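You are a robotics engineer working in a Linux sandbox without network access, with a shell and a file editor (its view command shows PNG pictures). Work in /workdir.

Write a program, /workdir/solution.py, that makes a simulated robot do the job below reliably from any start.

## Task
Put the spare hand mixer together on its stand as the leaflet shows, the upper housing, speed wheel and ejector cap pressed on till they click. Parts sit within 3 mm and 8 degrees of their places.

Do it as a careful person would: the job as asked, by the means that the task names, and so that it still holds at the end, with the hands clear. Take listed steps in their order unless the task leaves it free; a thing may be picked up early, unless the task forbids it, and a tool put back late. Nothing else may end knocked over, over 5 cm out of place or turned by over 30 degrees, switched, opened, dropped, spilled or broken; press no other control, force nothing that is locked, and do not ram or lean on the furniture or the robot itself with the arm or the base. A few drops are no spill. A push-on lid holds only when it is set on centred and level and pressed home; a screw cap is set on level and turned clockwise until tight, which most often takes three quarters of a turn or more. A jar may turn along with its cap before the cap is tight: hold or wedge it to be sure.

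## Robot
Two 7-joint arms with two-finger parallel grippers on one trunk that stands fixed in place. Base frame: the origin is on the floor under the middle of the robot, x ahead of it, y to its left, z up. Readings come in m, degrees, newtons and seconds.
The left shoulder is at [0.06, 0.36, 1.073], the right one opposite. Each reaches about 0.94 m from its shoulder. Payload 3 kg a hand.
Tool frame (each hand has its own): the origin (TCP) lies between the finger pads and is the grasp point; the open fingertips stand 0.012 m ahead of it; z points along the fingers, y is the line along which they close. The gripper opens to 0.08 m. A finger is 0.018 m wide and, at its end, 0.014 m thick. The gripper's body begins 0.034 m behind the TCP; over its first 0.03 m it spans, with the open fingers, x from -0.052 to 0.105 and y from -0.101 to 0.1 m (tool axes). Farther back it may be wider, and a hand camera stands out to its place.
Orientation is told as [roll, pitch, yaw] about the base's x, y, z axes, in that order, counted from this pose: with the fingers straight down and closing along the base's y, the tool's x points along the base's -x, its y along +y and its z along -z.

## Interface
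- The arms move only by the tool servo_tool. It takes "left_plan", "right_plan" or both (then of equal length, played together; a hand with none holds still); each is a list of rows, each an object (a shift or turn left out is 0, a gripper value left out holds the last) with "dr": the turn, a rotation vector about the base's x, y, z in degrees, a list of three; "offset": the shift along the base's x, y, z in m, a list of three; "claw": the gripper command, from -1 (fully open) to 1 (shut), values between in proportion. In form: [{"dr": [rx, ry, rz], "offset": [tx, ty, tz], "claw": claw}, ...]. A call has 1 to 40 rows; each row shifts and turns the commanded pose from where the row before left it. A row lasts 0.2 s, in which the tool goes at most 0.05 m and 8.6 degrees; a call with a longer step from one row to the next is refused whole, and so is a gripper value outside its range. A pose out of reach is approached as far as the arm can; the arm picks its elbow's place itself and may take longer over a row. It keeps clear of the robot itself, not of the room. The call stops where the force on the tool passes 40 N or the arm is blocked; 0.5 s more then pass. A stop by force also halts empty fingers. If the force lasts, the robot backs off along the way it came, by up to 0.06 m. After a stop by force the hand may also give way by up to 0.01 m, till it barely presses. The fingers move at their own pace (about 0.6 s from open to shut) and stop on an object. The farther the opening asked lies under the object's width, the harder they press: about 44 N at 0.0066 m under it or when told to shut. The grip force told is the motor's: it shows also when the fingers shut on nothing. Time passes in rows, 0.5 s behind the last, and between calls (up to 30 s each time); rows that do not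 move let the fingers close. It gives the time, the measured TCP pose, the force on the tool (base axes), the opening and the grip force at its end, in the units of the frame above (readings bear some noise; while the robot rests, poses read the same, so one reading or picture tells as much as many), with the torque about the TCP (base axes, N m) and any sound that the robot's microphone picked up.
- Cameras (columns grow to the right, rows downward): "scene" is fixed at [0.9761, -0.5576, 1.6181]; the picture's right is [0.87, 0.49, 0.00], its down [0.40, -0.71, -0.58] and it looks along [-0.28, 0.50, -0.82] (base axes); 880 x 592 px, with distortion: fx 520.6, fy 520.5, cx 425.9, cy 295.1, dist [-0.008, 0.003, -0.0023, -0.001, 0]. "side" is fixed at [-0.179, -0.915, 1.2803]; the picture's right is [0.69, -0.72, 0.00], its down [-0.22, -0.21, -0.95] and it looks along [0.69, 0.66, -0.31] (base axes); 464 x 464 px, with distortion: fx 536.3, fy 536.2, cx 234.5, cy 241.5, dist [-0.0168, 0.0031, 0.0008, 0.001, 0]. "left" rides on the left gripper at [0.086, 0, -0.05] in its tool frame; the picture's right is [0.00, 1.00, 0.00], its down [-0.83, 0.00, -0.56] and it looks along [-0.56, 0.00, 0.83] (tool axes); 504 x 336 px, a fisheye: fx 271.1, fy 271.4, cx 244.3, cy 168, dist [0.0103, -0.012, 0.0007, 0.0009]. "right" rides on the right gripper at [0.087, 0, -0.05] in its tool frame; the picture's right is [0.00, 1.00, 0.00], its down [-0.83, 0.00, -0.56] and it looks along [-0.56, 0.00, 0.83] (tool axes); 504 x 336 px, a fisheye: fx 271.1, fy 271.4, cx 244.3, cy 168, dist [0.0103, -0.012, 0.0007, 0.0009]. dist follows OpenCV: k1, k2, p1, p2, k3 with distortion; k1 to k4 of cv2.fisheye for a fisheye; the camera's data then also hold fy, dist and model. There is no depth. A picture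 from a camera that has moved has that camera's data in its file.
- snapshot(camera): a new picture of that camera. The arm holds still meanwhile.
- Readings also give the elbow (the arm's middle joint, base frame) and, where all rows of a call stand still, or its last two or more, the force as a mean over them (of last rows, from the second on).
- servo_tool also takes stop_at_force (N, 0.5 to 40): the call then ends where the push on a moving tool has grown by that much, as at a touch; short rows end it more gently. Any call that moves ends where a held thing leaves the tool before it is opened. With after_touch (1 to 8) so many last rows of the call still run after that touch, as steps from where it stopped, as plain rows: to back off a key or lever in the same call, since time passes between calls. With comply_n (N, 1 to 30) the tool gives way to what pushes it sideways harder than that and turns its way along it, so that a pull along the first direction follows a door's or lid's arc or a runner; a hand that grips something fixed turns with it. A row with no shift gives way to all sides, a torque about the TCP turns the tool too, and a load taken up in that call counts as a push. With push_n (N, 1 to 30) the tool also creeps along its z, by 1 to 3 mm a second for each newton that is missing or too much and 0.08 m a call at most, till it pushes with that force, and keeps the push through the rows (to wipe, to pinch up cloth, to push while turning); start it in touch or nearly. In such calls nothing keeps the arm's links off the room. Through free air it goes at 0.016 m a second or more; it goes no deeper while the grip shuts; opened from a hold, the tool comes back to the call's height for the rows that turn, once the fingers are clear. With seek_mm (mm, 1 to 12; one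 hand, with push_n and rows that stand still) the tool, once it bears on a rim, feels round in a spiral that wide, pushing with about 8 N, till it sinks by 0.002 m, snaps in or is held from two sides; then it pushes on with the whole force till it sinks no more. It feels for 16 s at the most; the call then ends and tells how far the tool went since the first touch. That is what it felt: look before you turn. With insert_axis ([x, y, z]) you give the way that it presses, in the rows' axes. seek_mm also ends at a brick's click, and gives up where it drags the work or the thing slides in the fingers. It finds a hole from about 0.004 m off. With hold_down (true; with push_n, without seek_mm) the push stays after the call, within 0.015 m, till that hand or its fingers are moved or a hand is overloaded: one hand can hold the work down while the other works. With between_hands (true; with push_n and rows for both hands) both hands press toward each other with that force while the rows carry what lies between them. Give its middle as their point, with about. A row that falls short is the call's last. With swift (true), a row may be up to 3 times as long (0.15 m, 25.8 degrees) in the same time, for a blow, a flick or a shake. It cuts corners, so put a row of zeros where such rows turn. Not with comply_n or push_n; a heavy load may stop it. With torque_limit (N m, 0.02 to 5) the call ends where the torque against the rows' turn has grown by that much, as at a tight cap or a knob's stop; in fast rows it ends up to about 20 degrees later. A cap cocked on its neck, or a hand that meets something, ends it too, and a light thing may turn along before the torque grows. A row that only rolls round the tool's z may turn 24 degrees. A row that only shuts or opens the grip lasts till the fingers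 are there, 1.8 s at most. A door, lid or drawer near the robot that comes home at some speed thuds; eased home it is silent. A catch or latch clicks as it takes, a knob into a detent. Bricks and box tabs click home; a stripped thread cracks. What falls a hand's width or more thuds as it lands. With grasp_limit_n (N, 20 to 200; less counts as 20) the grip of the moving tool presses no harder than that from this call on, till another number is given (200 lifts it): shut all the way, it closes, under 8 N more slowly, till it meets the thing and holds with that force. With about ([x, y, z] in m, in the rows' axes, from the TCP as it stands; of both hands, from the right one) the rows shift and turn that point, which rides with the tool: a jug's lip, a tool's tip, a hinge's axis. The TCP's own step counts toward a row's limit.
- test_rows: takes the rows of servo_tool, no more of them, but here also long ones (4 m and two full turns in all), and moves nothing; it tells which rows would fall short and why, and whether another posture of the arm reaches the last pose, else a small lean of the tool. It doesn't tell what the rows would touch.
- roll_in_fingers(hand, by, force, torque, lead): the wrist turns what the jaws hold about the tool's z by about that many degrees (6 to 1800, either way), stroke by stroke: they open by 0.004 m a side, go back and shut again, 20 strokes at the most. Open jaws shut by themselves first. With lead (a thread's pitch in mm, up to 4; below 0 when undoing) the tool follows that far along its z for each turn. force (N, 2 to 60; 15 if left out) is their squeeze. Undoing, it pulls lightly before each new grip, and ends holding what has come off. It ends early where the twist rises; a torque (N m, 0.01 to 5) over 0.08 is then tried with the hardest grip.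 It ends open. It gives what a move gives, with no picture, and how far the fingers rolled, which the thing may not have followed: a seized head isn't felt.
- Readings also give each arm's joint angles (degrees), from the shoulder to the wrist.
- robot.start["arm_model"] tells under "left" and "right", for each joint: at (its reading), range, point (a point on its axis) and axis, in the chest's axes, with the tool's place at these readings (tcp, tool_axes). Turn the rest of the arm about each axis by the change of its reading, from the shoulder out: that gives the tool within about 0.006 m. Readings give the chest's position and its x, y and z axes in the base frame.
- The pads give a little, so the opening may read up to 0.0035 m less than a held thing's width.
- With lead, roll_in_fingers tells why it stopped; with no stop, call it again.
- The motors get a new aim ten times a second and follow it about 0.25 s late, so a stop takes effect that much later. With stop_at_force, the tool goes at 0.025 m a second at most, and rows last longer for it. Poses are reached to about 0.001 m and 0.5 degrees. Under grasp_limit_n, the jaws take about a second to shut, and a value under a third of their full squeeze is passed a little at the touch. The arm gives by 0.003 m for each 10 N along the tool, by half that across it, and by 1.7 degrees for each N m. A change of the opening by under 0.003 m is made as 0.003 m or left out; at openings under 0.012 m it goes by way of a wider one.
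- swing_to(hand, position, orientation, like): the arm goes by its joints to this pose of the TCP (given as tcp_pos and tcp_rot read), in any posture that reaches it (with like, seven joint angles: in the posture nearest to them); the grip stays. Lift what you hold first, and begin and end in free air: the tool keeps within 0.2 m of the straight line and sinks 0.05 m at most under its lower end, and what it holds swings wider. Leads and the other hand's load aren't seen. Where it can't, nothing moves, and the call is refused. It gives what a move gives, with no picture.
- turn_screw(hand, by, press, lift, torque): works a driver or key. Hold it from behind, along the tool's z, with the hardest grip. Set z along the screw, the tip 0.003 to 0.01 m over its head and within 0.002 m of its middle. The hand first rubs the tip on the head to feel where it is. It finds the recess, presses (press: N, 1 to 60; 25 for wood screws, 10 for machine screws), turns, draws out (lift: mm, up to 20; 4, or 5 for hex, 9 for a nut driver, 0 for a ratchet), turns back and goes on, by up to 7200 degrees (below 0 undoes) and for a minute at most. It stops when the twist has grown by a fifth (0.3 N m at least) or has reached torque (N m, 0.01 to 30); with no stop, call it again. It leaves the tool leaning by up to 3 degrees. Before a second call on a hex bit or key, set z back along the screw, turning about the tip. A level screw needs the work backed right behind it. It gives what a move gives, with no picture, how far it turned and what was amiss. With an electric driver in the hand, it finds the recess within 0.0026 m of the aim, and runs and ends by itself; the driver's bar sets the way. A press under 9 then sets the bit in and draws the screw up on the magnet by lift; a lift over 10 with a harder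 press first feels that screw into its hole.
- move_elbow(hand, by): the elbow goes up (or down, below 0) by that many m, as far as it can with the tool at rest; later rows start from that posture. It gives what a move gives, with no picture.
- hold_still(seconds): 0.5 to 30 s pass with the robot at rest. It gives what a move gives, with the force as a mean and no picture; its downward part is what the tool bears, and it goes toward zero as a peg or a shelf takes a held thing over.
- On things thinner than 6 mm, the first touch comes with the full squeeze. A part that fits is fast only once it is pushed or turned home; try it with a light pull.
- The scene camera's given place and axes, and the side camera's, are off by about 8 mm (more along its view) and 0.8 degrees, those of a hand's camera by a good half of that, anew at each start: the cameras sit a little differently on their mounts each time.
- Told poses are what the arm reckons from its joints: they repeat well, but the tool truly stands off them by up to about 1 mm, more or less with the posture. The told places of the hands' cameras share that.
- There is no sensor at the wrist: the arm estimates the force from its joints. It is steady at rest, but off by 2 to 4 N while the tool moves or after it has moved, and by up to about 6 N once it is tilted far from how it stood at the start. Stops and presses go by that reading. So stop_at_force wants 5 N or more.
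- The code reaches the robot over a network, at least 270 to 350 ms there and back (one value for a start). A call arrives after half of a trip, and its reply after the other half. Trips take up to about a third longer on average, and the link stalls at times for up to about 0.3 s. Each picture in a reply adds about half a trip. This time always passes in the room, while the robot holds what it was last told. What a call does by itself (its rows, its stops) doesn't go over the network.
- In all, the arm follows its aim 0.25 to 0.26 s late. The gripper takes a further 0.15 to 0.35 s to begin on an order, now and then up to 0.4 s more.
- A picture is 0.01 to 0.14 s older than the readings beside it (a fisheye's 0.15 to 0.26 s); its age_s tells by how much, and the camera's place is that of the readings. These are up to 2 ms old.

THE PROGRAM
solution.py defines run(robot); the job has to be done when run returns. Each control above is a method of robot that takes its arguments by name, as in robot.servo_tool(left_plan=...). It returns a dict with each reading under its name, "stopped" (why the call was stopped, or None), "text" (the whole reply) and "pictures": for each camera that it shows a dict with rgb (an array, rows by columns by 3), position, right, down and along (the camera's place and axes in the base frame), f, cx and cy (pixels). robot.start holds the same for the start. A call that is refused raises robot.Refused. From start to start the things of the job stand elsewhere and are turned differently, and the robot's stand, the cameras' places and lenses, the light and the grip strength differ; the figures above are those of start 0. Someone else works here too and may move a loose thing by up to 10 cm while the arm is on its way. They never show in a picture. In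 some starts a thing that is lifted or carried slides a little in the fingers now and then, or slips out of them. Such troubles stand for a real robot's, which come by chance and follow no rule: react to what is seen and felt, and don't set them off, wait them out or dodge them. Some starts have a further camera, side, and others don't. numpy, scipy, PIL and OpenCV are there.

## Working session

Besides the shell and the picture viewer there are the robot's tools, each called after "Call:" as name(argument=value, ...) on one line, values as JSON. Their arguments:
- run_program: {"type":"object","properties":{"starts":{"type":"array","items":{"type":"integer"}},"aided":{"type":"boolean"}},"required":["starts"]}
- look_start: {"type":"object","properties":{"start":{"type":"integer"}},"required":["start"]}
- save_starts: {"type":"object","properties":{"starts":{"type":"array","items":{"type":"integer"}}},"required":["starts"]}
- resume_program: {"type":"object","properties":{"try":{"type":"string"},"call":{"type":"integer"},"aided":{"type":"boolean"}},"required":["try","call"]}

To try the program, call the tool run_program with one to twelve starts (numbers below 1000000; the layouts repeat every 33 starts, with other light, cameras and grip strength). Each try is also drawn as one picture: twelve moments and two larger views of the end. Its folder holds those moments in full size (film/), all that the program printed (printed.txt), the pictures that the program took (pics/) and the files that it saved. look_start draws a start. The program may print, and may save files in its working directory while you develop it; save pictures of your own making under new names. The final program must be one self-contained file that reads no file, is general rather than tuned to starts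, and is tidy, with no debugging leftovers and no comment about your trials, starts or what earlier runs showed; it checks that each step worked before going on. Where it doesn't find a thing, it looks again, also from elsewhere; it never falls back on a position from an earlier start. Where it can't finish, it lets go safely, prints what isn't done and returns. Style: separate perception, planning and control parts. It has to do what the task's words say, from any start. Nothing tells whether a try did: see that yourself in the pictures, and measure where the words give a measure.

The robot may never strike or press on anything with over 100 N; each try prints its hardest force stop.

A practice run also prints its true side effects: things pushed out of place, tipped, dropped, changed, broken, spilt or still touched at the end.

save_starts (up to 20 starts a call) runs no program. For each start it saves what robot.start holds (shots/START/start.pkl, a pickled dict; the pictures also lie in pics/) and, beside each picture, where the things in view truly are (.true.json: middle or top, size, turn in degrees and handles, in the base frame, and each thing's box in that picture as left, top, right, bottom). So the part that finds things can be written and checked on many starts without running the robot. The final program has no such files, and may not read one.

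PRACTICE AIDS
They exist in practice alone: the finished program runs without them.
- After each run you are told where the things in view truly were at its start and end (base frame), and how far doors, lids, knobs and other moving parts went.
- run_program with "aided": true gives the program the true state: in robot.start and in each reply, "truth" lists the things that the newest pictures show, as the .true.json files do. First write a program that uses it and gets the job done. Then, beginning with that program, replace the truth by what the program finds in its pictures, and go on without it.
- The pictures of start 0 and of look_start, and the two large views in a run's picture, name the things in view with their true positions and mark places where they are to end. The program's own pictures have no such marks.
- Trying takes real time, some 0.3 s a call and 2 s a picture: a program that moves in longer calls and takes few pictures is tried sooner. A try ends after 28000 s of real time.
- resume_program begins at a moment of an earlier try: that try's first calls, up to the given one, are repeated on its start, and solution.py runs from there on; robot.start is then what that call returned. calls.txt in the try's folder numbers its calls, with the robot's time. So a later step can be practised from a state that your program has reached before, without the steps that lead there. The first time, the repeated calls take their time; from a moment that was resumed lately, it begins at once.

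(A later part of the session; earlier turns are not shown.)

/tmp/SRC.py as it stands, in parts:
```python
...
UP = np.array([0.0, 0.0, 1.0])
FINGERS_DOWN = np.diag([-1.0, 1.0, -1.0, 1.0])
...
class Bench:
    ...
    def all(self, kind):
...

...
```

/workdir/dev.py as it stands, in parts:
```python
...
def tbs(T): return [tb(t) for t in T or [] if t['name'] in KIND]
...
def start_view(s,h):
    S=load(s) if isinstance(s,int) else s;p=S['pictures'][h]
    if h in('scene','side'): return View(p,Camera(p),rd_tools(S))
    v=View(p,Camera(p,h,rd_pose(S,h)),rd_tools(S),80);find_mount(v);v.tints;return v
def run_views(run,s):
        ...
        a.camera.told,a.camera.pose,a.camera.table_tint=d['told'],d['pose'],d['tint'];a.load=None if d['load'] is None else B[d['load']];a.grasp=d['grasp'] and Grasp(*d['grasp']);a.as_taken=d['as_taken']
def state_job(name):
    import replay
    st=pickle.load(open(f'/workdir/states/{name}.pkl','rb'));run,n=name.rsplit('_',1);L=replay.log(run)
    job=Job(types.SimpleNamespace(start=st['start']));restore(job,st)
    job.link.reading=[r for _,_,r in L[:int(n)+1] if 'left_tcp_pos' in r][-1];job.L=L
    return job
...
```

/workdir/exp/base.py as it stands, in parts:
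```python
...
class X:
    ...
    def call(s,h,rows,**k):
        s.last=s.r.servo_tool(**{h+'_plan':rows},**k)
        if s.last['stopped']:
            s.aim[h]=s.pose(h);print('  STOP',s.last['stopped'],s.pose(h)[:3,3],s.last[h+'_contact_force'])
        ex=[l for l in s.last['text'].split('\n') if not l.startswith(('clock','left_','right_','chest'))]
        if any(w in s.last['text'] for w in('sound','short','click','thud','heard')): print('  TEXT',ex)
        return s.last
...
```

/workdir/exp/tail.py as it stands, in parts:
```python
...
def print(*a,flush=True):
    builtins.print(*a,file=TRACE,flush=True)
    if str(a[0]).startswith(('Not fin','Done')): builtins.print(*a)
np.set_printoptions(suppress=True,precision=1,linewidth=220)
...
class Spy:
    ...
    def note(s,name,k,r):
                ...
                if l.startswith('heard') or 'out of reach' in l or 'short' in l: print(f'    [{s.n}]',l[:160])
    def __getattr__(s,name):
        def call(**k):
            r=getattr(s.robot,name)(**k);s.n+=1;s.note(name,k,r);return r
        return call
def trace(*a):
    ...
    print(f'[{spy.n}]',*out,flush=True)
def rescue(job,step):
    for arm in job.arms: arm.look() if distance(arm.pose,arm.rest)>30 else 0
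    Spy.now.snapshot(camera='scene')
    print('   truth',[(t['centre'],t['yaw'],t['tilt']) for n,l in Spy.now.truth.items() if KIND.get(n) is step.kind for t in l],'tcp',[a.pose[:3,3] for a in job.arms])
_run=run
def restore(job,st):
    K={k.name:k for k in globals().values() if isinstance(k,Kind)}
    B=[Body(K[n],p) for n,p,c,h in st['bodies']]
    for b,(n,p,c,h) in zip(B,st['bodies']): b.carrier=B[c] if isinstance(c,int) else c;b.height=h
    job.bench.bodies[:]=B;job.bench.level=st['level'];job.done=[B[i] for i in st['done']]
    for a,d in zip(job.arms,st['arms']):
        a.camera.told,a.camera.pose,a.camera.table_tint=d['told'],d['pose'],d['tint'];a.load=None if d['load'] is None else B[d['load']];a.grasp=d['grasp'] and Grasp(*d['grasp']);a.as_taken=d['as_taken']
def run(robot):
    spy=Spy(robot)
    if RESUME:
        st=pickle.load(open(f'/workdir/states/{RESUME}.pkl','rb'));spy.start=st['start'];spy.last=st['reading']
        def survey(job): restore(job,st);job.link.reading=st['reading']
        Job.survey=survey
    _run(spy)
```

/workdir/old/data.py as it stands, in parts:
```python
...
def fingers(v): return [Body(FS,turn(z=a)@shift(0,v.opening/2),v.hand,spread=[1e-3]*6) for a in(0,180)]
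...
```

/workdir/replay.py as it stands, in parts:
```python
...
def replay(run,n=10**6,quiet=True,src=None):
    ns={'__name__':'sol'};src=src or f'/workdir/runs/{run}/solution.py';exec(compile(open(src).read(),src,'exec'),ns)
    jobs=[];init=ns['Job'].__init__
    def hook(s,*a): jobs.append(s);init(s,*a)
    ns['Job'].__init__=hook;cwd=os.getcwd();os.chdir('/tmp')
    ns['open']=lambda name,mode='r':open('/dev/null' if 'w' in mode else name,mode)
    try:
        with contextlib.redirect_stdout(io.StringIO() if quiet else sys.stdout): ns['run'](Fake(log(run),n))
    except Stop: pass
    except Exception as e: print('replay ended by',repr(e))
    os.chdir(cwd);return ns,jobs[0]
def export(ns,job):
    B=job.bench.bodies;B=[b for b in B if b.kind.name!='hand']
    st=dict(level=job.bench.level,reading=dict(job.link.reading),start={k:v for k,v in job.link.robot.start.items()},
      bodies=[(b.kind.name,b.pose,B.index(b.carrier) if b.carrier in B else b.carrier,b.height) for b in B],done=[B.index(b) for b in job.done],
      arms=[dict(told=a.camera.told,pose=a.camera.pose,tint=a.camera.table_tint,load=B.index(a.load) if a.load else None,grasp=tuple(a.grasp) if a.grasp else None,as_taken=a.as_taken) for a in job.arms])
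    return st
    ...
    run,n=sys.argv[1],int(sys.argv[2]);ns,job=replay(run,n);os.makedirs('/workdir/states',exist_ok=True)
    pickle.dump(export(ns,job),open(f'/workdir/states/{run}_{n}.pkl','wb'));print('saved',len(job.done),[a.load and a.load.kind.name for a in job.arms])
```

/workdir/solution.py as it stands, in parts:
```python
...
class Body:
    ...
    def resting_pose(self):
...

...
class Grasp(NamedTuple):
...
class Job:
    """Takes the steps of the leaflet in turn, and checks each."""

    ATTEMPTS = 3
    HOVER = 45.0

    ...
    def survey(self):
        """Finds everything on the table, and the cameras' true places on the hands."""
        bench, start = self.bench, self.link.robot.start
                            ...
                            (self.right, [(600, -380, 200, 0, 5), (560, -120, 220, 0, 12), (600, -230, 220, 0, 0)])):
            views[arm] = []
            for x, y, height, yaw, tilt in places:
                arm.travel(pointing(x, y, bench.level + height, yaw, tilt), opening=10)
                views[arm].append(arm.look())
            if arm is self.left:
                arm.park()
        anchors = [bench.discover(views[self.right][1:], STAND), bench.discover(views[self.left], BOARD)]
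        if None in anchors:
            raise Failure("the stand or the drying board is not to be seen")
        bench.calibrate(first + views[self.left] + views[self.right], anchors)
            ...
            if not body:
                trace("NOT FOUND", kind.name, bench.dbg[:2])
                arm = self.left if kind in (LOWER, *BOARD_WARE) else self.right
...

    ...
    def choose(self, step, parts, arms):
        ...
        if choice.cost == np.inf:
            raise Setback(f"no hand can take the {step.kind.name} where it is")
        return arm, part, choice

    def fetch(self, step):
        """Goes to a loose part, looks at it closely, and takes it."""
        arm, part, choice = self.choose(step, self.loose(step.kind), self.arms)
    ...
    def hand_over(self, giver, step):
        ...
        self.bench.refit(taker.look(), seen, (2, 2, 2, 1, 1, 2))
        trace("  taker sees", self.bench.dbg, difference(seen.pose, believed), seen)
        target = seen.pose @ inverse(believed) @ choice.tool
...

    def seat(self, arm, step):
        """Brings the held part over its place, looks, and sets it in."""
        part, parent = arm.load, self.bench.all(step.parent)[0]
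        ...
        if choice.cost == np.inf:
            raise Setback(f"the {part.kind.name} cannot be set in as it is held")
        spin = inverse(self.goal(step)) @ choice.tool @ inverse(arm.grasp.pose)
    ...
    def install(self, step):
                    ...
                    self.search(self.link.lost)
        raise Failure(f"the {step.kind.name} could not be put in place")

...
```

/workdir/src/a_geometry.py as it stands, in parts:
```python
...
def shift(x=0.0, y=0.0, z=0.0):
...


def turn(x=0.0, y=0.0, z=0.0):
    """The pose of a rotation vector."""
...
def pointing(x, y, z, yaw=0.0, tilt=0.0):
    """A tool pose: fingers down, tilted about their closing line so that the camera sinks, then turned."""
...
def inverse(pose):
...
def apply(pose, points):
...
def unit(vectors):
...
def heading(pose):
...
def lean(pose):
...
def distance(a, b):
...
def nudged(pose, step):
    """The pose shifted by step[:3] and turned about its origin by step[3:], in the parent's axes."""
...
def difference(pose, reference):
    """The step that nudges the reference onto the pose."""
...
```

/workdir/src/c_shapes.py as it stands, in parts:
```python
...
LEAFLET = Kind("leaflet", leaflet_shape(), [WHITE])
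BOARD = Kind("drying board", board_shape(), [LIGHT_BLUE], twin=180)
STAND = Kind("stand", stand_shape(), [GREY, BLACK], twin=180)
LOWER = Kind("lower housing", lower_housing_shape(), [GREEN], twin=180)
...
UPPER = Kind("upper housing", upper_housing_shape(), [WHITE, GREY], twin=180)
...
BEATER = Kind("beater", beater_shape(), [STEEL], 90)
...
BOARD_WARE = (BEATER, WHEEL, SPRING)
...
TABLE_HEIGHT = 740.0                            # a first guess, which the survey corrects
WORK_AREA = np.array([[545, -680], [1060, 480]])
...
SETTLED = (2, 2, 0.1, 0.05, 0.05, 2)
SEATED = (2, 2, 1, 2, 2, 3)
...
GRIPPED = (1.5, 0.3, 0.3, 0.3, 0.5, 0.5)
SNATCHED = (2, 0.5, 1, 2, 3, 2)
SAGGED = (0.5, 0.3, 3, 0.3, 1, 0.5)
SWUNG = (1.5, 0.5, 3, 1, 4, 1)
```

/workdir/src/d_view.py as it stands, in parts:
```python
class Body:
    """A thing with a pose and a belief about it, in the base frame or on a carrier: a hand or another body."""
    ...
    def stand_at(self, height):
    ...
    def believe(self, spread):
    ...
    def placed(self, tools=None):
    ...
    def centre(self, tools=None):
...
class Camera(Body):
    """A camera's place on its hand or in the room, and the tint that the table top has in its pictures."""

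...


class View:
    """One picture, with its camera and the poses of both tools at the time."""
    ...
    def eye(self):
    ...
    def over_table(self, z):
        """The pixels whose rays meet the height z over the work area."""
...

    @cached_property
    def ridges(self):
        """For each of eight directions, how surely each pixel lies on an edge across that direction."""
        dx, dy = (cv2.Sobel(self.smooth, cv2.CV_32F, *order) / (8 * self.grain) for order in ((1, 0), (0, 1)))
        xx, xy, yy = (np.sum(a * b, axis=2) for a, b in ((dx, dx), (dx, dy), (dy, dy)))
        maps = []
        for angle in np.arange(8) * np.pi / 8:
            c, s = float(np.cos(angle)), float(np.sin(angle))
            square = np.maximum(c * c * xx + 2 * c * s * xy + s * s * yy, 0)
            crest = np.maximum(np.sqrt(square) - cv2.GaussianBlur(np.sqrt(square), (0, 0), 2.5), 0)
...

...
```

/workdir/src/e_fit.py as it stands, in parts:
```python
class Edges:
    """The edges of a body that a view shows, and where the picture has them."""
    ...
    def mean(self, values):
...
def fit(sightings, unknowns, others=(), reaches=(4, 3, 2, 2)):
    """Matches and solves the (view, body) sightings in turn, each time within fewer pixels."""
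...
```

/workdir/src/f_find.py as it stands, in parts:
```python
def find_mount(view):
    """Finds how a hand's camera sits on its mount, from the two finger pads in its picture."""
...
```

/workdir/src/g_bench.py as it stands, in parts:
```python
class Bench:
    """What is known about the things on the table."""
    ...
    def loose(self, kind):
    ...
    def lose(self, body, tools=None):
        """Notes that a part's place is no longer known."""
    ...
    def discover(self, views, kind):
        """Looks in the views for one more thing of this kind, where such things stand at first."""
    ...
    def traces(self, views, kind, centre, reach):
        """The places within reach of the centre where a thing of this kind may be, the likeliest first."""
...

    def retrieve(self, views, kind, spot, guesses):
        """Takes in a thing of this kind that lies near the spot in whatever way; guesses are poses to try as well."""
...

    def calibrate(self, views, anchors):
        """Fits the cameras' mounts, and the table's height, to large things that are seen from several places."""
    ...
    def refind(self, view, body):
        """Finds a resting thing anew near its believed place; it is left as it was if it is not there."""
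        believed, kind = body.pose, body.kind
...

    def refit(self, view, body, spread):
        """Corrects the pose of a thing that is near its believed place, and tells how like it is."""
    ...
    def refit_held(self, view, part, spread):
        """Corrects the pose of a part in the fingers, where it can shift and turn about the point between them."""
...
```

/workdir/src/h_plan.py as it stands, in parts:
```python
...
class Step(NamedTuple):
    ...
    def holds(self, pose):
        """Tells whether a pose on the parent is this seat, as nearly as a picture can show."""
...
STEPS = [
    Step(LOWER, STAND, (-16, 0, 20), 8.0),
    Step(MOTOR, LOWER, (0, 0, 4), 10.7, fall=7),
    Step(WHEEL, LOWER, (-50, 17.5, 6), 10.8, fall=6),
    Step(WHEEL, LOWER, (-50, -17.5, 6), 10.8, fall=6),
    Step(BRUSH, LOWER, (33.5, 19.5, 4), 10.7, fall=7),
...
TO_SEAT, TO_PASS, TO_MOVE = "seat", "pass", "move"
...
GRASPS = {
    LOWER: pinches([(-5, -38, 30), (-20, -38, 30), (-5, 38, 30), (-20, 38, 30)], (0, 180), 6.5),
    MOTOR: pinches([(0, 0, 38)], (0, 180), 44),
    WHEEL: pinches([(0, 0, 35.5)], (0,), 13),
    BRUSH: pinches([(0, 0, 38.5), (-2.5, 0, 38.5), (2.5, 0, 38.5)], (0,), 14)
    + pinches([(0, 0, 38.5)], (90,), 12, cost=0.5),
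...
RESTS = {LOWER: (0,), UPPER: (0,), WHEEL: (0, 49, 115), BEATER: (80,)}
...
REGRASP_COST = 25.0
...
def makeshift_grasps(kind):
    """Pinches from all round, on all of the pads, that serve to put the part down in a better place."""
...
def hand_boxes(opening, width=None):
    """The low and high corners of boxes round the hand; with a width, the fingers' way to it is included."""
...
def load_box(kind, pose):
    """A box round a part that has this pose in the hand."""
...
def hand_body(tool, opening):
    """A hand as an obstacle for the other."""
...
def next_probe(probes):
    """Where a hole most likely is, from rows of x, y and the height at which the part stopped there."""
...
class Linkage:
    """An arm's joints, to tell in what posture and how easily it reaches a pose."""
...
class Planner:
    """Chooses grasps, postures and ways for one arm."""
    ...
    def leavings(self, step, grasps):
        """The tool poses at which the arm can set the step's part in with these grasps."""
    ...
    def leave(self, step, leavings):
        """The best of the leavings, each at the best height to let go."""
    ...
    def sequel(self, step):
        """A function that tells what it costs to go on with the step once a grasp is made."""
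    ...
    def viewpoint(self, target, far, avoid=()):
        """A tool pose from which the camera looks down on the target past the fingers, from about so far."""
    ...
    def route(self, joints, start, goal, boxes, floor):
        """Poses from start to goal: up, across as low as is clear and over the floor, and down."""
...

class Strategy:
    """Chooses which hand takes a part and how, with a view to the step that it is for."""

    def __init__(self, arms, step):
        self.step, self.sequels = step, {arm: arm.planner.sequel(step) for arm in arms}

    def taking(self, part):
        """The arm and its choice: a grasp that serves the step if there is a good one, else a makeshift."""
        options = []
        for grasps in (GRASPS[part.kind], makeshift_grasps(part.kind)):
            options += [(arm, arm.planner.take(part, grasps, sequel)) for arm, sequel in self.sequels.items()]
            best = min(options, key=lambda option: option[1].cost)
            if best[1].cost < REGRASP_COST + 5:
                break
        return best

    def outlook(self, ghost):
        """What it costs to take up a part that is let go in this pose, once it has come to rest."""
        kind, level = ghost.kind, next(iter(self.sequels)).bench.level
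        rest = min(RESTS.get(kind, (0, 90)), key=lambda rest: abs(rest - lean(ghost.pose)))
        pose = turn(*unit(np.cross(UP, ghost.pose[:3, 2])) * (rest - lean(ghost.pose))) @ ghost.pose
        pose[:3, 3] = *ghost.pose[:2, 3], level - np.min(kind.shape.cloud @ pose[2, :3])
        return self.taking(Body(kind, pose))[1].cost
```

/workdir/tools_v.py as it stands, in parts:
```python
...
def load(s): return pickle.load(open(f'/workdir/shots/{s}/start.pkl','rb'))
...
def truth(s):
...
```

```bash
cd /workdir; python - <<'E'
def sub(f,a,b):
    s=open(f).read();assert s.count(a)==1,(f,a);open(f,'w').write(s.replace(a,b))
f='src/h_plan.py'
s=open(f).read();s=s[:s.index('class Strategy:')]+'''class Strategy:
    """Chooses which hand takes a part and how, with a view to the step that it is for."""

    def __init__(self, bench, planners, step):
        self.bench, self.planners = bench, planners
        self.sequels = {hand: planner.sequel(step) for hand, planner in planners.items()}

    def taking(self, part, hands=("left", "right")):
        """The hand and its choice: a grasp that serves the step if there is a good one, else a makeshift."""
        options = []
        for grasps in (GRASPS[part.kind], makeshift_grasps(part.kind)):
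            options += [(hand, self.planners[hand].take(part, grasps, self.sequels[hand])) for hand in hands]
            best = min(options, key=lambda option: option[1].cost)
            if best[1].cost < REGRASP_COST + 5:
                break
        return best

    def outlook(self, ghost):
        """What it costs to take up a part that is let go in this pose, once it has come to rest."""
        kind = ghost.kind
        rest = min(RESTS.get(kind, (0, 90)), key=lambda rest: abs(rest - lean(ghost.pose)))
        pose = turn(*unit(np.cross(UP, ghost.pose[:3, 2])) * (rest - lean(ghost.pose))) @ ghost.pose
        pose[:3, 3] = *ghost.pose[:2, 3], self.bench.level - np.min(kind.shape.cloud @ pose[2, :3])
        return self.taking(Body(kind, pose))[1].cost
'''
open(f,'w').write(s)
E
cat > src/i_control.py <<'E'


# ======================================================================================
# Control
# ======================================================================================


class Setback(Exception):
    """Something did not go as planned; the step is taken up again from what is seen."""


class Failure(Exception):
    """The job cannot go on."""


class Link:
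    """The robot's latest readings, and the calls that renew them."""

    def __init__(self, robot):
        self.robot, self.reading = robot, robot.start
        self.clicked = False    # whether a catch has been heard since this was last cleared

    def call(self, control, **arguments):
        try:
            self.reading = getattr(self.robot, control)(**arguments)
        except self.robot.Refused as refusal:
            raise Setback(f"a move was refused: {refusal}") from refusal
        heard = self.reading["text"].partition("heard:")[2].partition("\n")[0]
        self.clicked |= "snap" in heard or "click" in heard
        return self.reading["stopped"]

    def tool(self, hand):
        pose = shift(*1000 * np.array(self.reading[hand + "_tcp_pos"]))
        pose[:3, :3] = Rotation.from_euler("xyz", self.reading[hand + "_tcp_rot"], degrees=True).as_matrix()
        return pose @ FINGERS_DOWN

    @property
    def tools(self):
        return {hand: self.tool(hand) for hand in ("left", "right")}


class Arm:
    """Moves one hand, and takes pictures with its camera."""

    TOUCH = 7.0     # N
    STILL = {"offset": [0.0, 0.0, 0.0]}

    def __init__(self, link, hand, bench):
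        self.link, self.hand, self.bench = link, hand, bench
        start = link.robot.start
        chest = shift(*1000 * np.array(start["chest position"]))
        chest[:3, :3] = np.transpose(start["chest axes"])
        self.planner = Planner(bench, Linkage(start["arm_model"][hand], chest))
        self.camera = Camera(start["pictures"][hand], hand, self.pose)
        self.rest = pointing(430, 430 if hand == "left" else -430, bench.level + 280)
        self.load = self.grasp = None

    @property
    def pose(self):
        return self.link.tool(self.hand)

    @property
    def opening(self):
        return 1000 * self.link.reading[self.hand + "_gripper_width"]

    @property
    def joints(self):
        return np.array(self.link.reading[self.hand + "_joint angles"])

    def look(self):
        picture = self.link.robot.snapshot(camera=self.hand)["pictures"][self.hand]
        return View(picture, self.camera, self.link.tools, self.opening)

    def servo(self, rows, **options):
        stopped = self.link.call("servo_tool", **{self.hand + "_plan": rows}, **options)
        self.check_load("left the tool" in (stopped or ""))
        return stopped

    def check_load(self, gone=False):
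        """Raises a setback if the part is out of the fingers, or hangs in them in another way than before."""
        if self.load and (gone or self.opening < self.grasp.width - max(3.5, 0.3 * self.grasp.width)):
            name = self.load.kind.name
            self.link.call("servo_tool", **{self.hand + "_plan": [{"claw": 1.0}, self.STILL, self.STILL]})
            if self.opening < 2:
                self.bench.lose(self.load, self.link.tools)
                self.load = None
            self.grasp = self.grasp._replace(width=self.opening, use=TO_MOVE)
            raise Setback(f"the {name} has slipped in the fingers" if self.load else f"the {name} has slipped out")

    def follow(self, poses, pace=40.0, opening=None, rest=0, **options):
        """Moves through the poses by at most pace mm a row, from where the tool is; tells why it stopped."""
        rows = []
        for start, end in zip([self.pose, *poses], poses):
            step = difference(end, start)
            count = int(max(np.linalg.norm(step[:3]) / pace, np.linalg.norm(step[3:]) / 7.5)) + 1
            rows += [{"offset": list(step[:3] / count / 1000), "dr": list(step[3:] / count)} for _ in range(count)]
        rows += [self.STILL] * rest
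        if opening is not None:
            rows[0]["claw"] = 1 - opening / 40
        for first in range(0, len(rows), 40):
            stopped = self.servo(rows[first:first + 40], **options)
            if stopped:
                return stopped
        return None

    def set_opening(self, opening):
        self.servo([{"claw": 1 - opening / 40}])

    def travel(self, goal, opening=None):
        """Goes to a pose in free air, over whatever stands in between, and comes to rest."""
        boxes = hand_boxes(max(self.opening, opening or 0))
        if self.load:
            boxes = np.concatenate([boxes, load_box(self.load.kind, self.load.pose)])
        for _ in range(2):
            if np.linalg.norm(difference(goal, self.pose)[[0, 1, 3, 4, 5]]) < 15:
                poses = [goal]
            else:
                far = np.linalg.norm((goal - self.pose)[:2, 3]) > 80 and not self.load
                poses = self.planner.route(self.joints, self.pose, goal, boxes, self.bench.level + (115 if far else 20))
            stopped = self.follow(poses, 35, opening, rest=3)
            if stopped:
                raise Setback(f"the {self.hand} arm was stopped on its way: {stopped}")
            if np.linalg.norm(difference(goal, self.pose)) < 4:
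                return
        raise Setback(f"the {self.hand} hand did not get to where it was sent")

    def settle(self, goal, pace=10.0):
        """Goes straight to a pose close by, to within the arm's fineness."""
        for _ in range(3):
            if self.follow([goal], pace, rest=2):
                raise Setback(f"the {self.hand} hand met something")
            if np.linalg.norm(difference(goal, self.pose)) < 0.8:
                break

    def feel(self, goal, pace=2.0):
        """Goes slowly toward a pose, until it touches; tells how far it has left to go."""
        way = unit(goal[:3, 3] - self.pose[:3, 3])
        self.follow([nudged(self.pose, np.r_[way * (way @ (goal - self.pose)[:3, 3]), 0, 0, 0])], pace, rest=1,
                    stop_at_force=self.TOUCH)
        return way @ (goal - self.pose)[:3, 3]

    def lift(self, height, pace=12.0):
        if self.follow([shift(z=height) @ self.pose], pace, rest=3):
            raise Setback(f"the {self.hand} hand was held back")

    def back_away(self, way=45.0):
        self.follow([self.pose @ shift(z=-way)], 12, rest=3)

    def press(self, force):
        """Pushes straight down with this force for a moment."""
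        self.servo([self.STILL] * 12, push_n=force, insert_axis=[0, 0, -1])
        self.servo([self.STILL] * 2)

    def take(self, part, grasp, target):
        """Goes in along the fingers and shuts them on the part, which they centre and square."""
        self.settle(target @ shift(z=-22))
        short = self.feel(target, 4)
        trace("at part", short, difference(self.pose, target))  # DEV
        if short > 2.5:
            self.back_away()
            raise Setback(f"the fingers met something over the {part.kind.name}")
        self.set_opening(0)
        found, (less, more) = self.opening, (5, 4) if grasp.use == TO_MOVE else (3.3, 2)
        if not max(2, grasp.width - less) < found < grasp.width + more:
            self.set_opening(grasp.approach_opening)
            self.back_away()
            raise Setback(f"the fingers shut to {found:.1f} mm on the {part.kind.name}, not {grasp.width:.1f} mm")
        actual = inverse(self.pose) @ part.placed(self.link.tools)
        ideal = min((inverse(spin @ grasp.pose) for spin in part.kind.spins),
                    key=lambda pose: np.linalg.norm(difference(pose, actual)))
        offset = difference(actual @ inverse(ideal), np.eye(4)) * [1, 0, 1, 0, 1, 0]
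        part.pose, part.carrier, part.height = nudged(np.eye(4), offset) @ inverse(grasp.pose), self.hand, None
        self.load, self.grasp = part, grasp._replace(width=max(found, grasp.width - 2))
        trace("gripped", found, grasp.width, offset)  # DEV

    def release(self):
        """Lets go, and backs away along the fingers."""
        part, self.load = self.load, None
        part.pose, part.carrier = part.placed(self.link.tools), None
        self.set_opening(self.grasp.release_opening)
        self.back_away()

    def park(self):
        if distance(self.pose, self.rest) > 20:
            self.travel(self.rest)
E
cat > src/j_job.py <<'E'


class Job:
    """Takes the steps of the leaflet in turn, and checks each."""

    ROUNDS = 9      # how often a part may be taken up for one step
    PROBES = 14

    def __init__(self, robot):
        self.link, self.bench = Link(robot), Bench()
        self.arms = {hand: Arm(self.link, hand, self.bench) for hand in ("left", "right")}
        self.left, self.right = self.arms.values()
        self.seated = {}        # the part of each step that is done

    def other(self, arm):
        return self.right if arm is self.left else self.left

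    def steps_left(self):
        return [step for step in STEPS if step not in self.seated]

    def strategy(self, step):
        return Strategy(self.bench, {hand: arm.planner for hand, arm in self.arms.items()}, step)

    # ---- Looking ----

    def survey(self):
        """Finds everything on the table, and the cameras' true places on the hands."""
        bench, start = self.bench, self.link.robot.start
        first = [View(start["pictures"][hand], arm.camera, self.link.tools, arm.opening) for hand, arm in self.arms.items()]
        for view in first:
            view.learn_table()
            value = find_mount(view)
            trace("mount", value)  # DEV
        views = {}
        for arm, places in ((self.left, [(600, 180, 220, 0, 0), (700, 220, 210, 0, 12)]),
                            (self.right, [(600, -380, 200, 0, 5), (560, -120, 220, 0, 12), (600, -230, 220, 0, 0)])):
            self.other(arm).park() if views else None
            views[arm] = []
            for x, y, height, yaw, tilt in places:
                arm.travel(pointing(x, y, bench.level + height, yaw, tilt), opening=10)
                views[arm].append(arm.look())
        anchors = [bench.discover(views[self.right][1:], STAND), bench.discover(views[self.left], BOARD)]
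        if None in anchors:
            raise Failure("the stand or the drying board is not to be seen")
        bench.calibrate(first + views[self.left] + views[self.right], anchors)
        trace("level", bench.level, [arm.camera.pose[:3, 3] for arm in self.arms.values()])  # DEV
        bench.discover(views[self.right], LEAFLET)
        trace("leaflet", bench.dbg)  # DEV
        for kind in sorted((step.kind for step in STEPS), key=lambda kind: -kind.shape.radius):
            if not bench.discover(views[self.left if kind in (LOWER, *BOARD_WARE) else self.right], kind):
                trace("NOT FOUND", kind.name, bench.dbg)  # DEV
                bench.missing.append(Body(kind, anchors[kind in BOARD_WARE].pose @ shift(-50)))

    def look_round(self, target, far, count=3):
        """Pictures of a place from several sides, with the hand that is nearer to it."""
        arm, views = self.left if target[1] > 40 else self.right, []
        self.other(arm).park()
        for _ in range(count):
            tool = arm.planner.viewpoint(target, far, [view.tools[arm.hand] for view in views])
            if tool is not None:
                arm.travel(tool, 10)
                views.append(arm.look())
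        return views

    def suspects(self, part, seats):
        """The spots at which a missing part may be: its seat if it was there, then what shows farther and farther off."""
        last = part.centre()
        for seat in seats:
            if np.linalg.norm((seat - part.pose)[:2, 3]) < 30:
                yield apply(seat, part.kind.shape.middle)
        places = product(np.linspace(*WORK_AREA[:, 0], 5)[1::2], np.linspace(*WORK_AREA[:, 1], 9)[1::2])
        for place in [last[:2], *sorted(map(np.array, places), key=lambda place: np.linalg.norm(place - last[:2]))]:
            views = self.look_round(np.r_[place, self.bench.level], 280)
            if len(views) > 1:
                spots = self.bench.traces(views, part.kind, place, 200)
                trace("traces", place, np.array(spots[:4]))  # DEV
                yield from spots[:3]

    def search(self, part):
        """Finds a missing part, however it lies; if it sits in its place, its step is done."""
        kind, bench, tried = part.kind, self.bench, []
        steps = [step for step in self.steps_left() if step.kind is kind and bench.all(step.parent)]
        seats = [bench.goal(step) for step in steps]
        for spot in self.suspects(part, seats):
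            if any(np.linalg.norm(spot - other) < 0.4 * kind.shape.radius for other in tried):
                continue
            tried.append(spot)
            views = self.look_round(spot, 150 + min(1.2 * kind.shape.radius, 120))
            near = [pose for pose in (part.pose, *seats)
                    if np.linalg.norm(apply(pose, kind.shape.middle) - spot) < kind.shape.radius]
            body = views and bench.retrieve(views, kind, spot, near)
            trace("retrieve", spot, bench.dbg, body)  # DEV
            if body:
                bench.missing.remove(part)
                for step in steps:
                    parent = bench.all(step.parent)[0]
                    if distance(body.pose, bench.goal(step)) < 10 and (self.link.clicked or not step.clicks):
                        fit([(view, parent) for view in views], [parent.believe(SETTLED)], bench.bodies, (3, 2))
                        if step.holds(inverse(parent.placed()) @ body.pose):
                            self.note_seated(step, body)
                return
        raise Failure(f"the {kind.name} is not to be found")

    def inspect(self, step):
        """Looks at the mixer, corrects the pose of the step's parent, and tells whether all is still in place."""
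        parent, target = self.bench.all(step.parent)[0], self.bench.goal(step)[:3, 3]
        for view in self.look_round(target, 170, 1):
            self.bench.refit(view, parent, SETTLED)
            trace("parent", self.bench.dbg, parent)  # DEV
            for done, part in list(self.seated.items()):
                if done.kind is not LOWER and not done.clicks and Edges(view, part, self.bench.bodies).in_sight > 0.3:
                    self.confirm(view, done, 0.22)
        return not self.bench.missing

    def confirm(self, view, step, sure):
        """Checks a seated part in a picture; if it does not show in its place, it counts as missing."""
        part = self.seated[step]
        value = self.bench.refit(view, part, SEATED)
        trace("  confirm", step.kind.name, value, difference(part.pose, step.seat), part)  # DEV
        good = value > sure and step.holds(part.pose)
        part.pose = step.seat @ turn(z=heading(part.pose))
        if not good:
            del self.seated[step]
            self.bench.lose(part)

    def note_seated(self, step, part):
        parent = self.bench.all(step.parent)[0]
        part.pose, part.carrier = inverse(parent.placed()) @ part.placed(), parent
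        self.seated[step] = part.stand_at(step.seat[2, 3])
        self.link.clicked = False

    # ---- Handling ----

    def fetch(self, step):
        """Goes to a loose part, looks at it closely, and takes it."""
        strategy = self.strategy(step)
        options = [(part, *strategy.taking(part)) for part in self.bench.loose(step.kind)]
        part, hand, choice = min(options, key=lambda option: option[2].cost - 50 * option[0].strayed)
        arm = self.arms[hand]
        try:
            for _ in range(3):
                if choice.cost == np.inf:
                    raise Setback(f"no hand can take the {step.kind.name} where it is")
                trace("plan", hand, choice.cost, choice.grasp[1:], choice.tool[:3, 2], choice.grasp.pose[:3, 2:].T)  # DEV
                self.other(arm).park()
                arm.travel(choice.tool @ shift(z=-Planner.HOVER), choice.grasp.approach_opening)
                believed = part.pose
                if not self.bench.refind(arm.look(), part):
                    trace("not there", self.bench.dbg, part)  # DEV
                    raise Setback(f"the {step.kind.name} is not where it was")
                trace("pre", self.bench.dbg, part, difference(part.pose, believed))  # DEV
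                far, angle = step.kind.offset(part.pose, believed)
                if far < 7 and angle < 14:
                    break
                hand, choice = strategy.taking(part)
                arm = self.arms[hand]
            else:
                raise Setback(f"the {step.kind.name} does not show clearly")
            arm.take(part, choice.grasp, part.pose @ inverse(believed) @ choice.tool)
        except Setback:
            self.bench.lose(part)
            raise
        if step.kind is not BEATER or part.strayed:
            self.bench.refit_held(arm.look(), part, SNATCHED if part.strayed or arm.grasp.use == TO_MOVE else GRIPPED)
            trace("  taken", *self.bench.dbg, part)  # DEV
        arm.lift(45 if step.kind is BEATER else 25)
        return arm

    def put_down(self, arm, outlook=lambda ghost: 0.0):
        """Sets the held part down on a free spot of the table."""
        part, bench = arm.load, self.bench
        near = arm.pose[:3, 3] if part.kind is not BEATER else bench.all(STAND)[0].centre()
        choice = arm.planner.put_down(part, arm.grasp, near, outlook)
        if choice.cost == np.inf:
            raise Failure(f"there is no room to put the {part.kind.name} down")
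        goal = choice.tool @ part.pose
        trace("put down", choice.cost, choice.fall, goal[:3, 3], lean(goal), choice.tool[:3, 2])  # DEV
        self.other(arm).park()
        arm.travel(shift(z=30) @ choice.tool)
        bench.refit_held(arm.look(), part, SAGGED)
        trace("  in hand", *bench.dbg, part)  # DEV
        short = arm.feel(shift(z=-choice.fall - 6) @ choice.tool)
        trace("  touched", short - choice.fall - 6)  # DEV
        arm.follow([shift(z=0.5) @ arm.pose])
        arm.release()
        bench.lose(part)

    def hand_over(self, giver, step):
        """Holds the beater out for the other hand, which takes it by its stem."""
        taker, part, bench = self.other(giver), giver.load, self.bench
        giver.travel(shift(690, 40, bench.level + 170) @ turn(z=-86) @ inverse(part.pose))
        bench.refit_held(giver.look(), part, (1, 0.5, 3, 2, 2, 2))
        trace("  in hand", *bench.dbg, part)  # DEV
        seen = Body(part.kind, part.placed(self.link.tools))
        hand = hand_body(giver.pose, giver.grasp.release_opening)
        bench.bodies.append(hand)
        try:
            choice = taker.planner.take(seen, GRASPS[part.kind], taker.planner.sequel(step))
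            if choice.cost == np.inf:
                raise Setback("the other hand cannot take the beater")
            taker.travel(choice.tool @ shift(z=-110), 30)
        finally:
            bench.bodies.remove(hand)
        taker.settle(choice.tool @ shift(z=-Planner.HOVER), 15)
        believed = seen.pose
        bench.refit(taker.look(), seen, (2, 2, 2, 1, 1, 2))
        trace("  taker sees", bench.dbg, difference(seen.pose, believed), seen)  # DEV
        part.pose = inverse(giver.pose) @ seen.pose
        try:
            giver.check_load()
            taker.take(part, choice.grasp, seen.pose @ inverse(believed) @ choice.tool)
        except Setback:
            taker.back_away(70)
            raise
        giver.load = None
        giver.set_opening(giver.grasp.approach_opening)
        giver.back_away(70)
        giver.park()
        taker.check_load()
        return taker

    def seat(self, arm, step):
        """Brings the held part over its place, looks, and sets it in."""
        part, bench, parent = arm.load, self.bench, self.bench.all(step.parent)[0]
        choice = arm.planner.leave(step, arm.planner.leavings(step, [arm.grasp]))
        if choice.cost == np.inf:
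            raise Setback(f"the {part.kind.name} cannot be set in as it is held")
        spin = inverse(bench.goal(step)) @ choice.tool @ inverse(arm.grasp.pose)
        over = shift(z=step.entry + (40 if step.kind is UPPER else 15)) @ bench.goal(step) @ spin @ inverse(part.pose)
        if step.kind is BEATER:
            arm.travel(shift(z=15) @ over @ shift(z=-70))
            arm.settle(over, 20)
        else:
            arm.travel(over)
        view = arm.look()
        bench.refit_held(view, part, SWUNG if step.kind in (UPPER, BEATER) else SAGGED)
        trace("  in hand", *bench.dbg, part)  # DEV
        if step.kind not in (UPPER, BEATER):
            bench.refit(view, parent, SETTLED)
            trace("parent", bench.dbg, parent)  # DEV
        self.insert(arm, step, bench.goal(step) @ spin @ inverse(part.pose))
        arm.release()
        part.pose = bench.goal(step) @ spin
        self.note_seated(step, part)
        view = arm.look()
        if step.kind not in (UPPER, BEATER):
            bench.refit(view, parent, SETTLED)
        if step.clicks:
            bench.refit(view, part, SETTLED)
            trace("  clicked", bench.dbg, part)  # DEV
        else:
            self.confirm(view, step, 0.3)

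    def insert(self, arm, step, target):
        """Lowers the part by feel; where it stays high, it tries the likeliest spot beside. Catches are pressed home."""
        clear, deep = step.entry + 3, min(step.fall + 2, step.entry - 1.5) if step.fall else 3.5
        arm.settle(shift(z=arm.pose[2, 3] - target[2, 3]) @ target)
        if arm.feel(shift(z=clear) @ target, 3) > 2:
            arm.lift(20)
            raise Setback(f"the {step.kind.name} meets something over its place")
        aside, probes, presses = np.zeros(2), [], 0
        while len(probes) < self.PROBES and presses < 3:
            arm.settle(shift(*aside, clear) @ target)
            height = arm.feel(shift(*aside, -2.5) @ target) - 2.5
            trace("down", aside, height, difference(arm.pose, target), arm.link.reading[arm.hand + "_contact_force"])  # DEV
            if height < deep and not step.clicks:
                arm.follow([shift(z=0.7) @ arm.pose])
                return
            if height < deep and not self.link.clicked:
                arm.press(28)
                presses += 1
                trace("pressed", self.link.clicked, difference(arm.pose, target))  # DEV
            if step.clicks and self.link.clicked:
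                return
            probes.append([*(arm.pose - target)[:2, 3] / 2 + aside / 2, height])
            arm.follow([shift(z=clear - height) @ arm.pose])
            aside = next_probe(probes)
        arm.lift(30)
        raise Setback(f"the {step.kind.name} does not go home")

    # ---- The whole job ----

    def advance(self, step):
        """One round for a step: from empty hands and known places, it takes the part and does with it what it can."""
        for arm in self.arms.values():
            if arm.load:
                self.put_down(arm, self.strategy(step).outlook)
        while self.bench.missing:
            self.search(self.bench.missing[0])
        if step in self.seated or (step.kind is UPPER or step is STEPS[-2]) and not self.inspect(step):
            return
        arm = self.fetch(step)
        if arm.grasp.use == TO_PASS:
            arm = self.hand_over(arm, step)
        if arm.grasp.use == TO_SEAT:
            self.seat(arm, step)

    def assemble(self):
        self.survey()
        rounds = dict.fromkeys(STEPS, 0)
        while self.steps_left() or not self.inspect(STEPS[-1]):
            step = self.steps_left()[0]
            trace("==", step.kind.name, self.link.reading["clock"])  # DEV
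            rounds[step] += 1
            if rounds[step] > self.ROUNDS:
                raise Failure(f"the {step.kind.name} could not be put in place")
            try:
                self.advance(step)
            except Setback as setback:
                print(f"Setback: {setback}.")

    def clear_away(self):
        """Puts down what is still held, and takes both hands away."""
        for arm in sorted(self.arms.values(), key=lambda arm: arm.load is None):
            try:
                if arm.load:
                    self.put_down(arm)
                arm.park()
            except (Setback, Failure) as trouble:
                print(f"While clearing away: {trouble}.")


def run(robot):
    job = Job(robot)
    try:
        job.assemble()
    except (Setback, Failure) as trouble:
        print(f"Stopped: {trouble}.")
    finally:
        job.clear_away()
    left = [step.kind.name for step in job.steps_left()]
    print(f"Not done: {', '.join(left)}." if left else "Done: the mixer is assembled.")
E
python - <<'E'
def sub(f,a,b):
    s=open(f).read();assert s.count(a)==1,(f,a);open(f,'w').write(s.replace(a,b))
f='/workdir/src/d_view.py'
sub(f,'''    @cached_property
    def tints(self):
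        """Each pixel's colour against that of the table top, which cancels the light and the camera's cast."""
        red, green, blue = np.moveaxis(np.log(self.smooth + 4), 2, 0)
        tints = np.dstack([red - green, blue - green, np.log(self.smooth.mean(axis=2) + 4)])
        if self.camera.table_tint is None:
            self.camera.table_tint = np.median(tints[self.over_table(TABLE_HEIGHT)], axis=0)
        table = self.camera.table_tint.copy()
''','''    def plain_tints(self):
        red, green, blue = np.moveaxis(np.log(self.smooth + 4), 2, 0)
        return np.dstack([red - green, blue - green, np.log(self.smooth.mean(axis=2) + 4)])

    def learn_table(self):
        """Takes the table top's tint for this camera from this picture, which has to show much of it."""
        self.camera.table_tint = np.median(self.plain_tints()[self.over_table(TABLE_HEIGHT)], axis=0)

    @cached_property
    def tints(self):
        """Each pixel's colour against that of the table top, which cancels the light and the camera's cast."""
        tints, table = self.plain_tints(), self.camera.table_tint.copy()
''')
f='/workdir/src/j_job.py'
sub(f,'''            self.other(arm).park() if views else None
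            views[arm] = []
''','''            views[arm] = []
''')
sub(f,'''                views[arm].append(arm.look())
        anchors''','''                views[arm].append(arm.look())
            if arm is self.left:
                arm.park()
        anchors''')
sub('/workdir/dev.py','find_mount(v);v.tints;return v','v.learn_table();find_mount(v);return v')
E
grep -n "cloud()" src/*.py
```

```text
src/g_bench.py:70:        cloud = self.cloud()
src/h_plan.py:304:        room = np.minimum(KDTree(self.bench.cloud()[::4]).query(wrists, distance_upper_bound=100)[0],
src/h_plan.py:375:        room = KDTree(self.bench.cloud()[::4, :2]).query(spots)[0]
```

```bash
cd /workdir; python - <<'E'
def sub(f,a,b):
    s=open(f).read();assert s.count(a)==1,(f,a);open(f,'w').write(s.replace(a,b))
f='/workdir/src/j_job.py'
sub(f,'''            if not bench.discover(views[self.left if kind in (LOWER, *BOARD_WARE) else self.right], kind):
                trace("NOT FOUND", kind.name, bench.dbg)  # DEV
                bench.missing.append(Body(kind, anchors[kind in BOARD_WARE].pose @ shift(-50)))
''','''            near = anchors[1].centre() if kind in BOARD_WARE else anchors[0].centre() - [100, 100, 0]
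            if not bench.discover(views[self.left if kind in (LOWER, *BOARD_WARE) else self.right], kind):
                trace("NOT FOUND", kind.name, bench.dbg)  # DEV
                if not bench.discover(self.look_round(near, 220, 2), kind):
                    bench.missing.append(Body(kind, shift(*near)))
''')
sub(f,'''        good = value > sure and step.holds(part.pose)
        part.pose = step.seat @ turn(z=heading(part.pose))
        if not good:
            del self.seated[step]
            self.bench.lose(part)
''','''        if value > sure and step.holds(part.pose):
            part.pose = part.resting_pose()
        else:
            del self.seated[step]
            self.bench.lose(part)
''')
sub(f,'''            if arm.load:
                self.put_down(arm, self.strategy(step).outlook)
''','''            arm.check_load()
            if arm.load:
                self.put_down(arm, self.strategy(step).outlook)
''')
s=open('exp/tail.py').read()
s=s.replace("if str(a[0]).startswith(('Not fin','Done')): builtins.print(*a)","if str(a[0]).startswith(('Not ','Done','Stopped','While','Traceback')): builtins.print(*a)")
s=s.replace('''            r=getattr(s.robot,name)(**k);s.n+=1;s.note(name,k,r);return r''','''            fake=s.drop(k) if name=='servo_tool' else None
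            r=getattr(s.robot,name)(**k);s.n+=1
            if fake: r=dict(r);r['stopped']='(test) the held thing left the tool'
            s.note(name,k,r);return r''')
s=s.replace('''    def __getattr__(s,name):''','''    job=None;plan=None
    def drop(s,k):
        if not OPT.get('drop') or not s.job: return
        if s.plan is None:
            s.rng=np.random.default_rng(int(abs(s.start['left_tcp_pos'][0])*1e5)+OPT.get('seed',0));s.calls={}
            s.plan={i:(0 if s.rng.random()<.2 else 1+(i>11)*int(s.rng.random()<.4)*4,s.rng.random()) for i in range(14) if (i in OPT['drop'] if isinstance(OPT['drop'],list) else s.rng.random()<OPT['drop'])}
        left=s.job.steps_left()
        for h,a in s.job.arms.items():
            rows=k.get(h+'_plan')
            if rows and a.load and left and len(k)==1 and any(any(r.get('offset',[0])) for r in rows):
                i=STEPS.index(left[0]);c=s.calls[i]=s.calls.get(i,-1)+1
                if i in s.plan and c>=s.plan[i][0]:
                    moving=[j for j,r in enumerate(rows) if any(r.get('offset',[0]))];j=moving[int(s.plan.pop(i)[1]*len(moving))]
                    rows=[dict(r) for r in rows[:min(j+3,40)]];rows[j]['claw']=1-min(80,a.opening+7)/40;k[h+'_plan']=rows
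                    print('    TEST DROP',a.load.kind.name,'call',c,'row',j,'of',len(moving));return True
    def __getattr__(s,name):''')
s=s[:s.index('def rescue(')]+'''_run=run
def restore(job,st):
    K={k.name:k for k in globals().values() if isinstance(k,Kind)}
    B=[Body(K[n],p) for n,p,*_ in st['bodies']]
    for b,(n,p,c,h,*x) in zip(B,st['bodies']): b.carrier=B[c] if isinstance(c,int) else c;b.height=h;b.strayed=bool(x and x[0])
    job.bench.bodies[:]=B;job.bench.level=st['level'];job.seated={STEPS[j]:B[i] for j,i in (st['seated'].items() if 'seated' in st else enumerate(st['done']))}
    job.bench.missing=[Body(K[n],p) for n,p in st.get('missing',[])]
    for a,d in zip(job.arms.values(),st['arms']):
        a.camera.told,a.camera.pose,a.camera.table_tint=d['told'],d['pose'],d['tint'];a.load=None if d['load'] is None else B[d['load']];a.grasp=d['grasp'] and Grasp(*d['grasp'])
def run(robot):
    spy=Spy(robot);init=Job.__init__
    def hook(job,*a): init(job,*a);spy.job=job
    Job.__init__=hook
    if OPT.get('resume'):
        st=pickle.load(open(f'/workdir/states/{OPT["resume"]}.pkl','rb'));spy.start=st['start'];spy.last=st['reading']
        def survey(job): restore(job,st);job.link.reading=st['reading']
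        Job.survey=survey
    if OPT.get('until'):
        adv=Job.advance
        def advance(job,step):
            if STEPS.index(step)>=OPT['until']: raise Failure('test ends')
            adv(job,step)
        Job.advance=advance
    try: _run(spy)
    except Exception:
        import traceback;print(traceback.format_exc())
'''
open('exp/tail.py','w').write(s)
open('mk','w').write('''#!/bin/bash
cd /workdir; (cat src/*.py exp/tail.py; echo "OPT=dict($1)") > solution.py; python -m py_compile solution.py
''')
s=open('dev.py').read();a=s.index('def restore(');b=s.index('def state_job')
t=open('exp/tail.py').read();s=s[:a]+t[t.index('def restore('):t.index('def run(robot)')]+'def trace(*a): pass\n'+s[b:]
s=s.replace("job=Job(types.SimpleNamespace(start=st['start']))","job=Job(types.SimpleNamespace(start=st['start']))")
open('dev.py','w').write(s)
s=open('replay.py').read()
s=s.replace("bodies=[(b.kind.name,b.pose,B.index(b.carrier) if b.carrier in B else b.carrier,b.height) for b in B],done=[B.index(b) for b in job.done],","bodies=[(b.kind.name,b.pose,B.index(b.carrier) if b.carrier in B else b.carrier,b.height,b.strayed) if b.carrier in B or not hasattr(b.carrier,'pose') else (b.kind.name,b.placed(),None,None,False) for b in B],seated={ns['STEPS'].index(k):B.index(b) for k,b in job.seated.items()},missing=[(b.kind.name,b.pose) for b in job.bench.missing],")
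s=s.replace(",as_taken=a.as_taken) for a in job.arms]",") for a in job.arms.values()]").replace("len(job.done),[a.load and a.load.kind.name for a in job.arms]","len(job.seated),[a.load and a.load.kind.name for a in job.arms.values()]")
s=s.replace("    ns['Job'].__init__=hook;","    ns['Job'].clear_away=lambda s:None\n    ns['Job'].__init__=hook;")
open('replay.py','w').write(s)
E
./mk; cat p1.py | head -30
cat > p2.py <<'E'
# offline planning through all steps on true layouts
from dev import *
for s in map(int,sys.argv[1:]):
    S=load(s);job=Job(types.SimpleNamespace(start=S));B=job.bench;B.bodies[:]=tbs(truth(s));out=[];t0=time.time()
    for b in B.bodies:
        if b.kind is LEAFLET: B.bodies.remove(b)
    for step in STEPS:
        st=job.strategy(step);parts=B.loose(step.kind)
        if not parts: out.append('-');continue
        part,hand,c=min([(p,*st.taking(p)) for p in parts],key=lambda o:o[2].cost)
        txt=f'{hand[0]}{c.cost:.0f}'
        if c.cost<np.inf and c.grasp.use==TO_MOVE:
            t=time.time();part.pose,part.carrier=inverse(c.grasp.pose),hand
            d=job.arms[hand].planner.put_down(part,c.grasp,c.tool[:3,3],st.outlook);txt+=f'[{step.kind.name} tool{c.tool[:3,2].round(1)} spare{c.grasp.spare} put {d.cost:.0f} {d.tool[:2,3].round()} {time.time()-t:.0f}s]'
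        out.append(txt);part.pose,part.carrier=B.goal(step),None;job.note_seated(step,part)
    print(s,*out,f'{time.time()-t0:.0f}s',flush=True)
E
export OMP_NUM_THREADS=1 OPENBLAS_NUM_THREADS=1; ls shots | tr '\n' ' '; python p2.py 0 2 5
```

```text
from dev import *
def chest(S):
    c=shift(*1000*np.array(S['chest position']));c[:3,:3]=np.transpose(S['chest axes']);return c
def desc(T):
    t=T@FINGERS_DOWN;return f"yaw{np.degrees(np.arctan2(-T[0,1],T[1,1])):.0f} lean{lean(t):.0f}"
for s in map(int,sys.argv[1:]):
    S=load(s);B=Bench();B.bodies=tbs(truth(s))
    if not B.all(STAND): B.bodies.append(Body(STAND,shift(764,-106,740)@turn(z=-90)))
    if not B.all(BOARD): continue
    P={h:Planner(B,Linkage(S['arm_model'][h],chest(S))) for h in('left','right')};done=[];out=[]
    for st in STEPS[:12]:
        t=time.time();part=[b for b in B.all(st.kind) if b not in done]
        if not part: continue
        part=part[0];par=B.all(st.parent)[0];goal=par.placed()@st.seat
        res={h:p.take(part,p.leaving_costs(part,GRASPS[st.kind],goal,st.fall)) for h,p in P.items()}
        h=min(res,key=lambda h:res[h].cost);c=res[h]
        if c.cost<np.inf:
            l=P[h].leave(part,c.grasp,goal,st.fall);q=P[h].linkage.solve([c.tool,l.tool])[0]
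            out.append(f"{st.kind.name[-7:]} {h[0]} {c.cost:.1f} g{c.grasp.pose[:3,3]} {desc(c.tool)} q4,7={q[0,[3,6]].round()} -> {l.cost:.1f} {desc(l.tool)} {q[1,[3,6]].round()} fall{l.fall:.0f} t{time.time()-t:.1f}")
        else: out.append(st.kind.name+' NONE')
        part.pose,part.carrier=st.seat,par;done.append(part)
    print(s);print('\n'.join(out))
0 1 10 11 12 13 14 15 16 17 18 19 2 20 21 22 23 24 25 26 27 28 29 3 30 31 32 4 5 6 7 8 9 0 r0 r5 l4 l1 r4 r4 r6 r0 l3 r0 r0 r0 l1 l0 5s
2 l1 r4 l4 l1 r4 r25[brush holder tool[ 0.  0. -1.] spare15.0 put 11 [ 645. -380.] 0s] r6 r0 l3 r2 r0 r0 l1 l0 14s
5 r0 r4 l4 l1 r4 r4 r6 r0 l3 r35[upper housing tool[ 0.2 -0.1 -1. ] spare15.0 put 6 [ 668. -526.] 0s] r0 r0 l0 l0 8s
```

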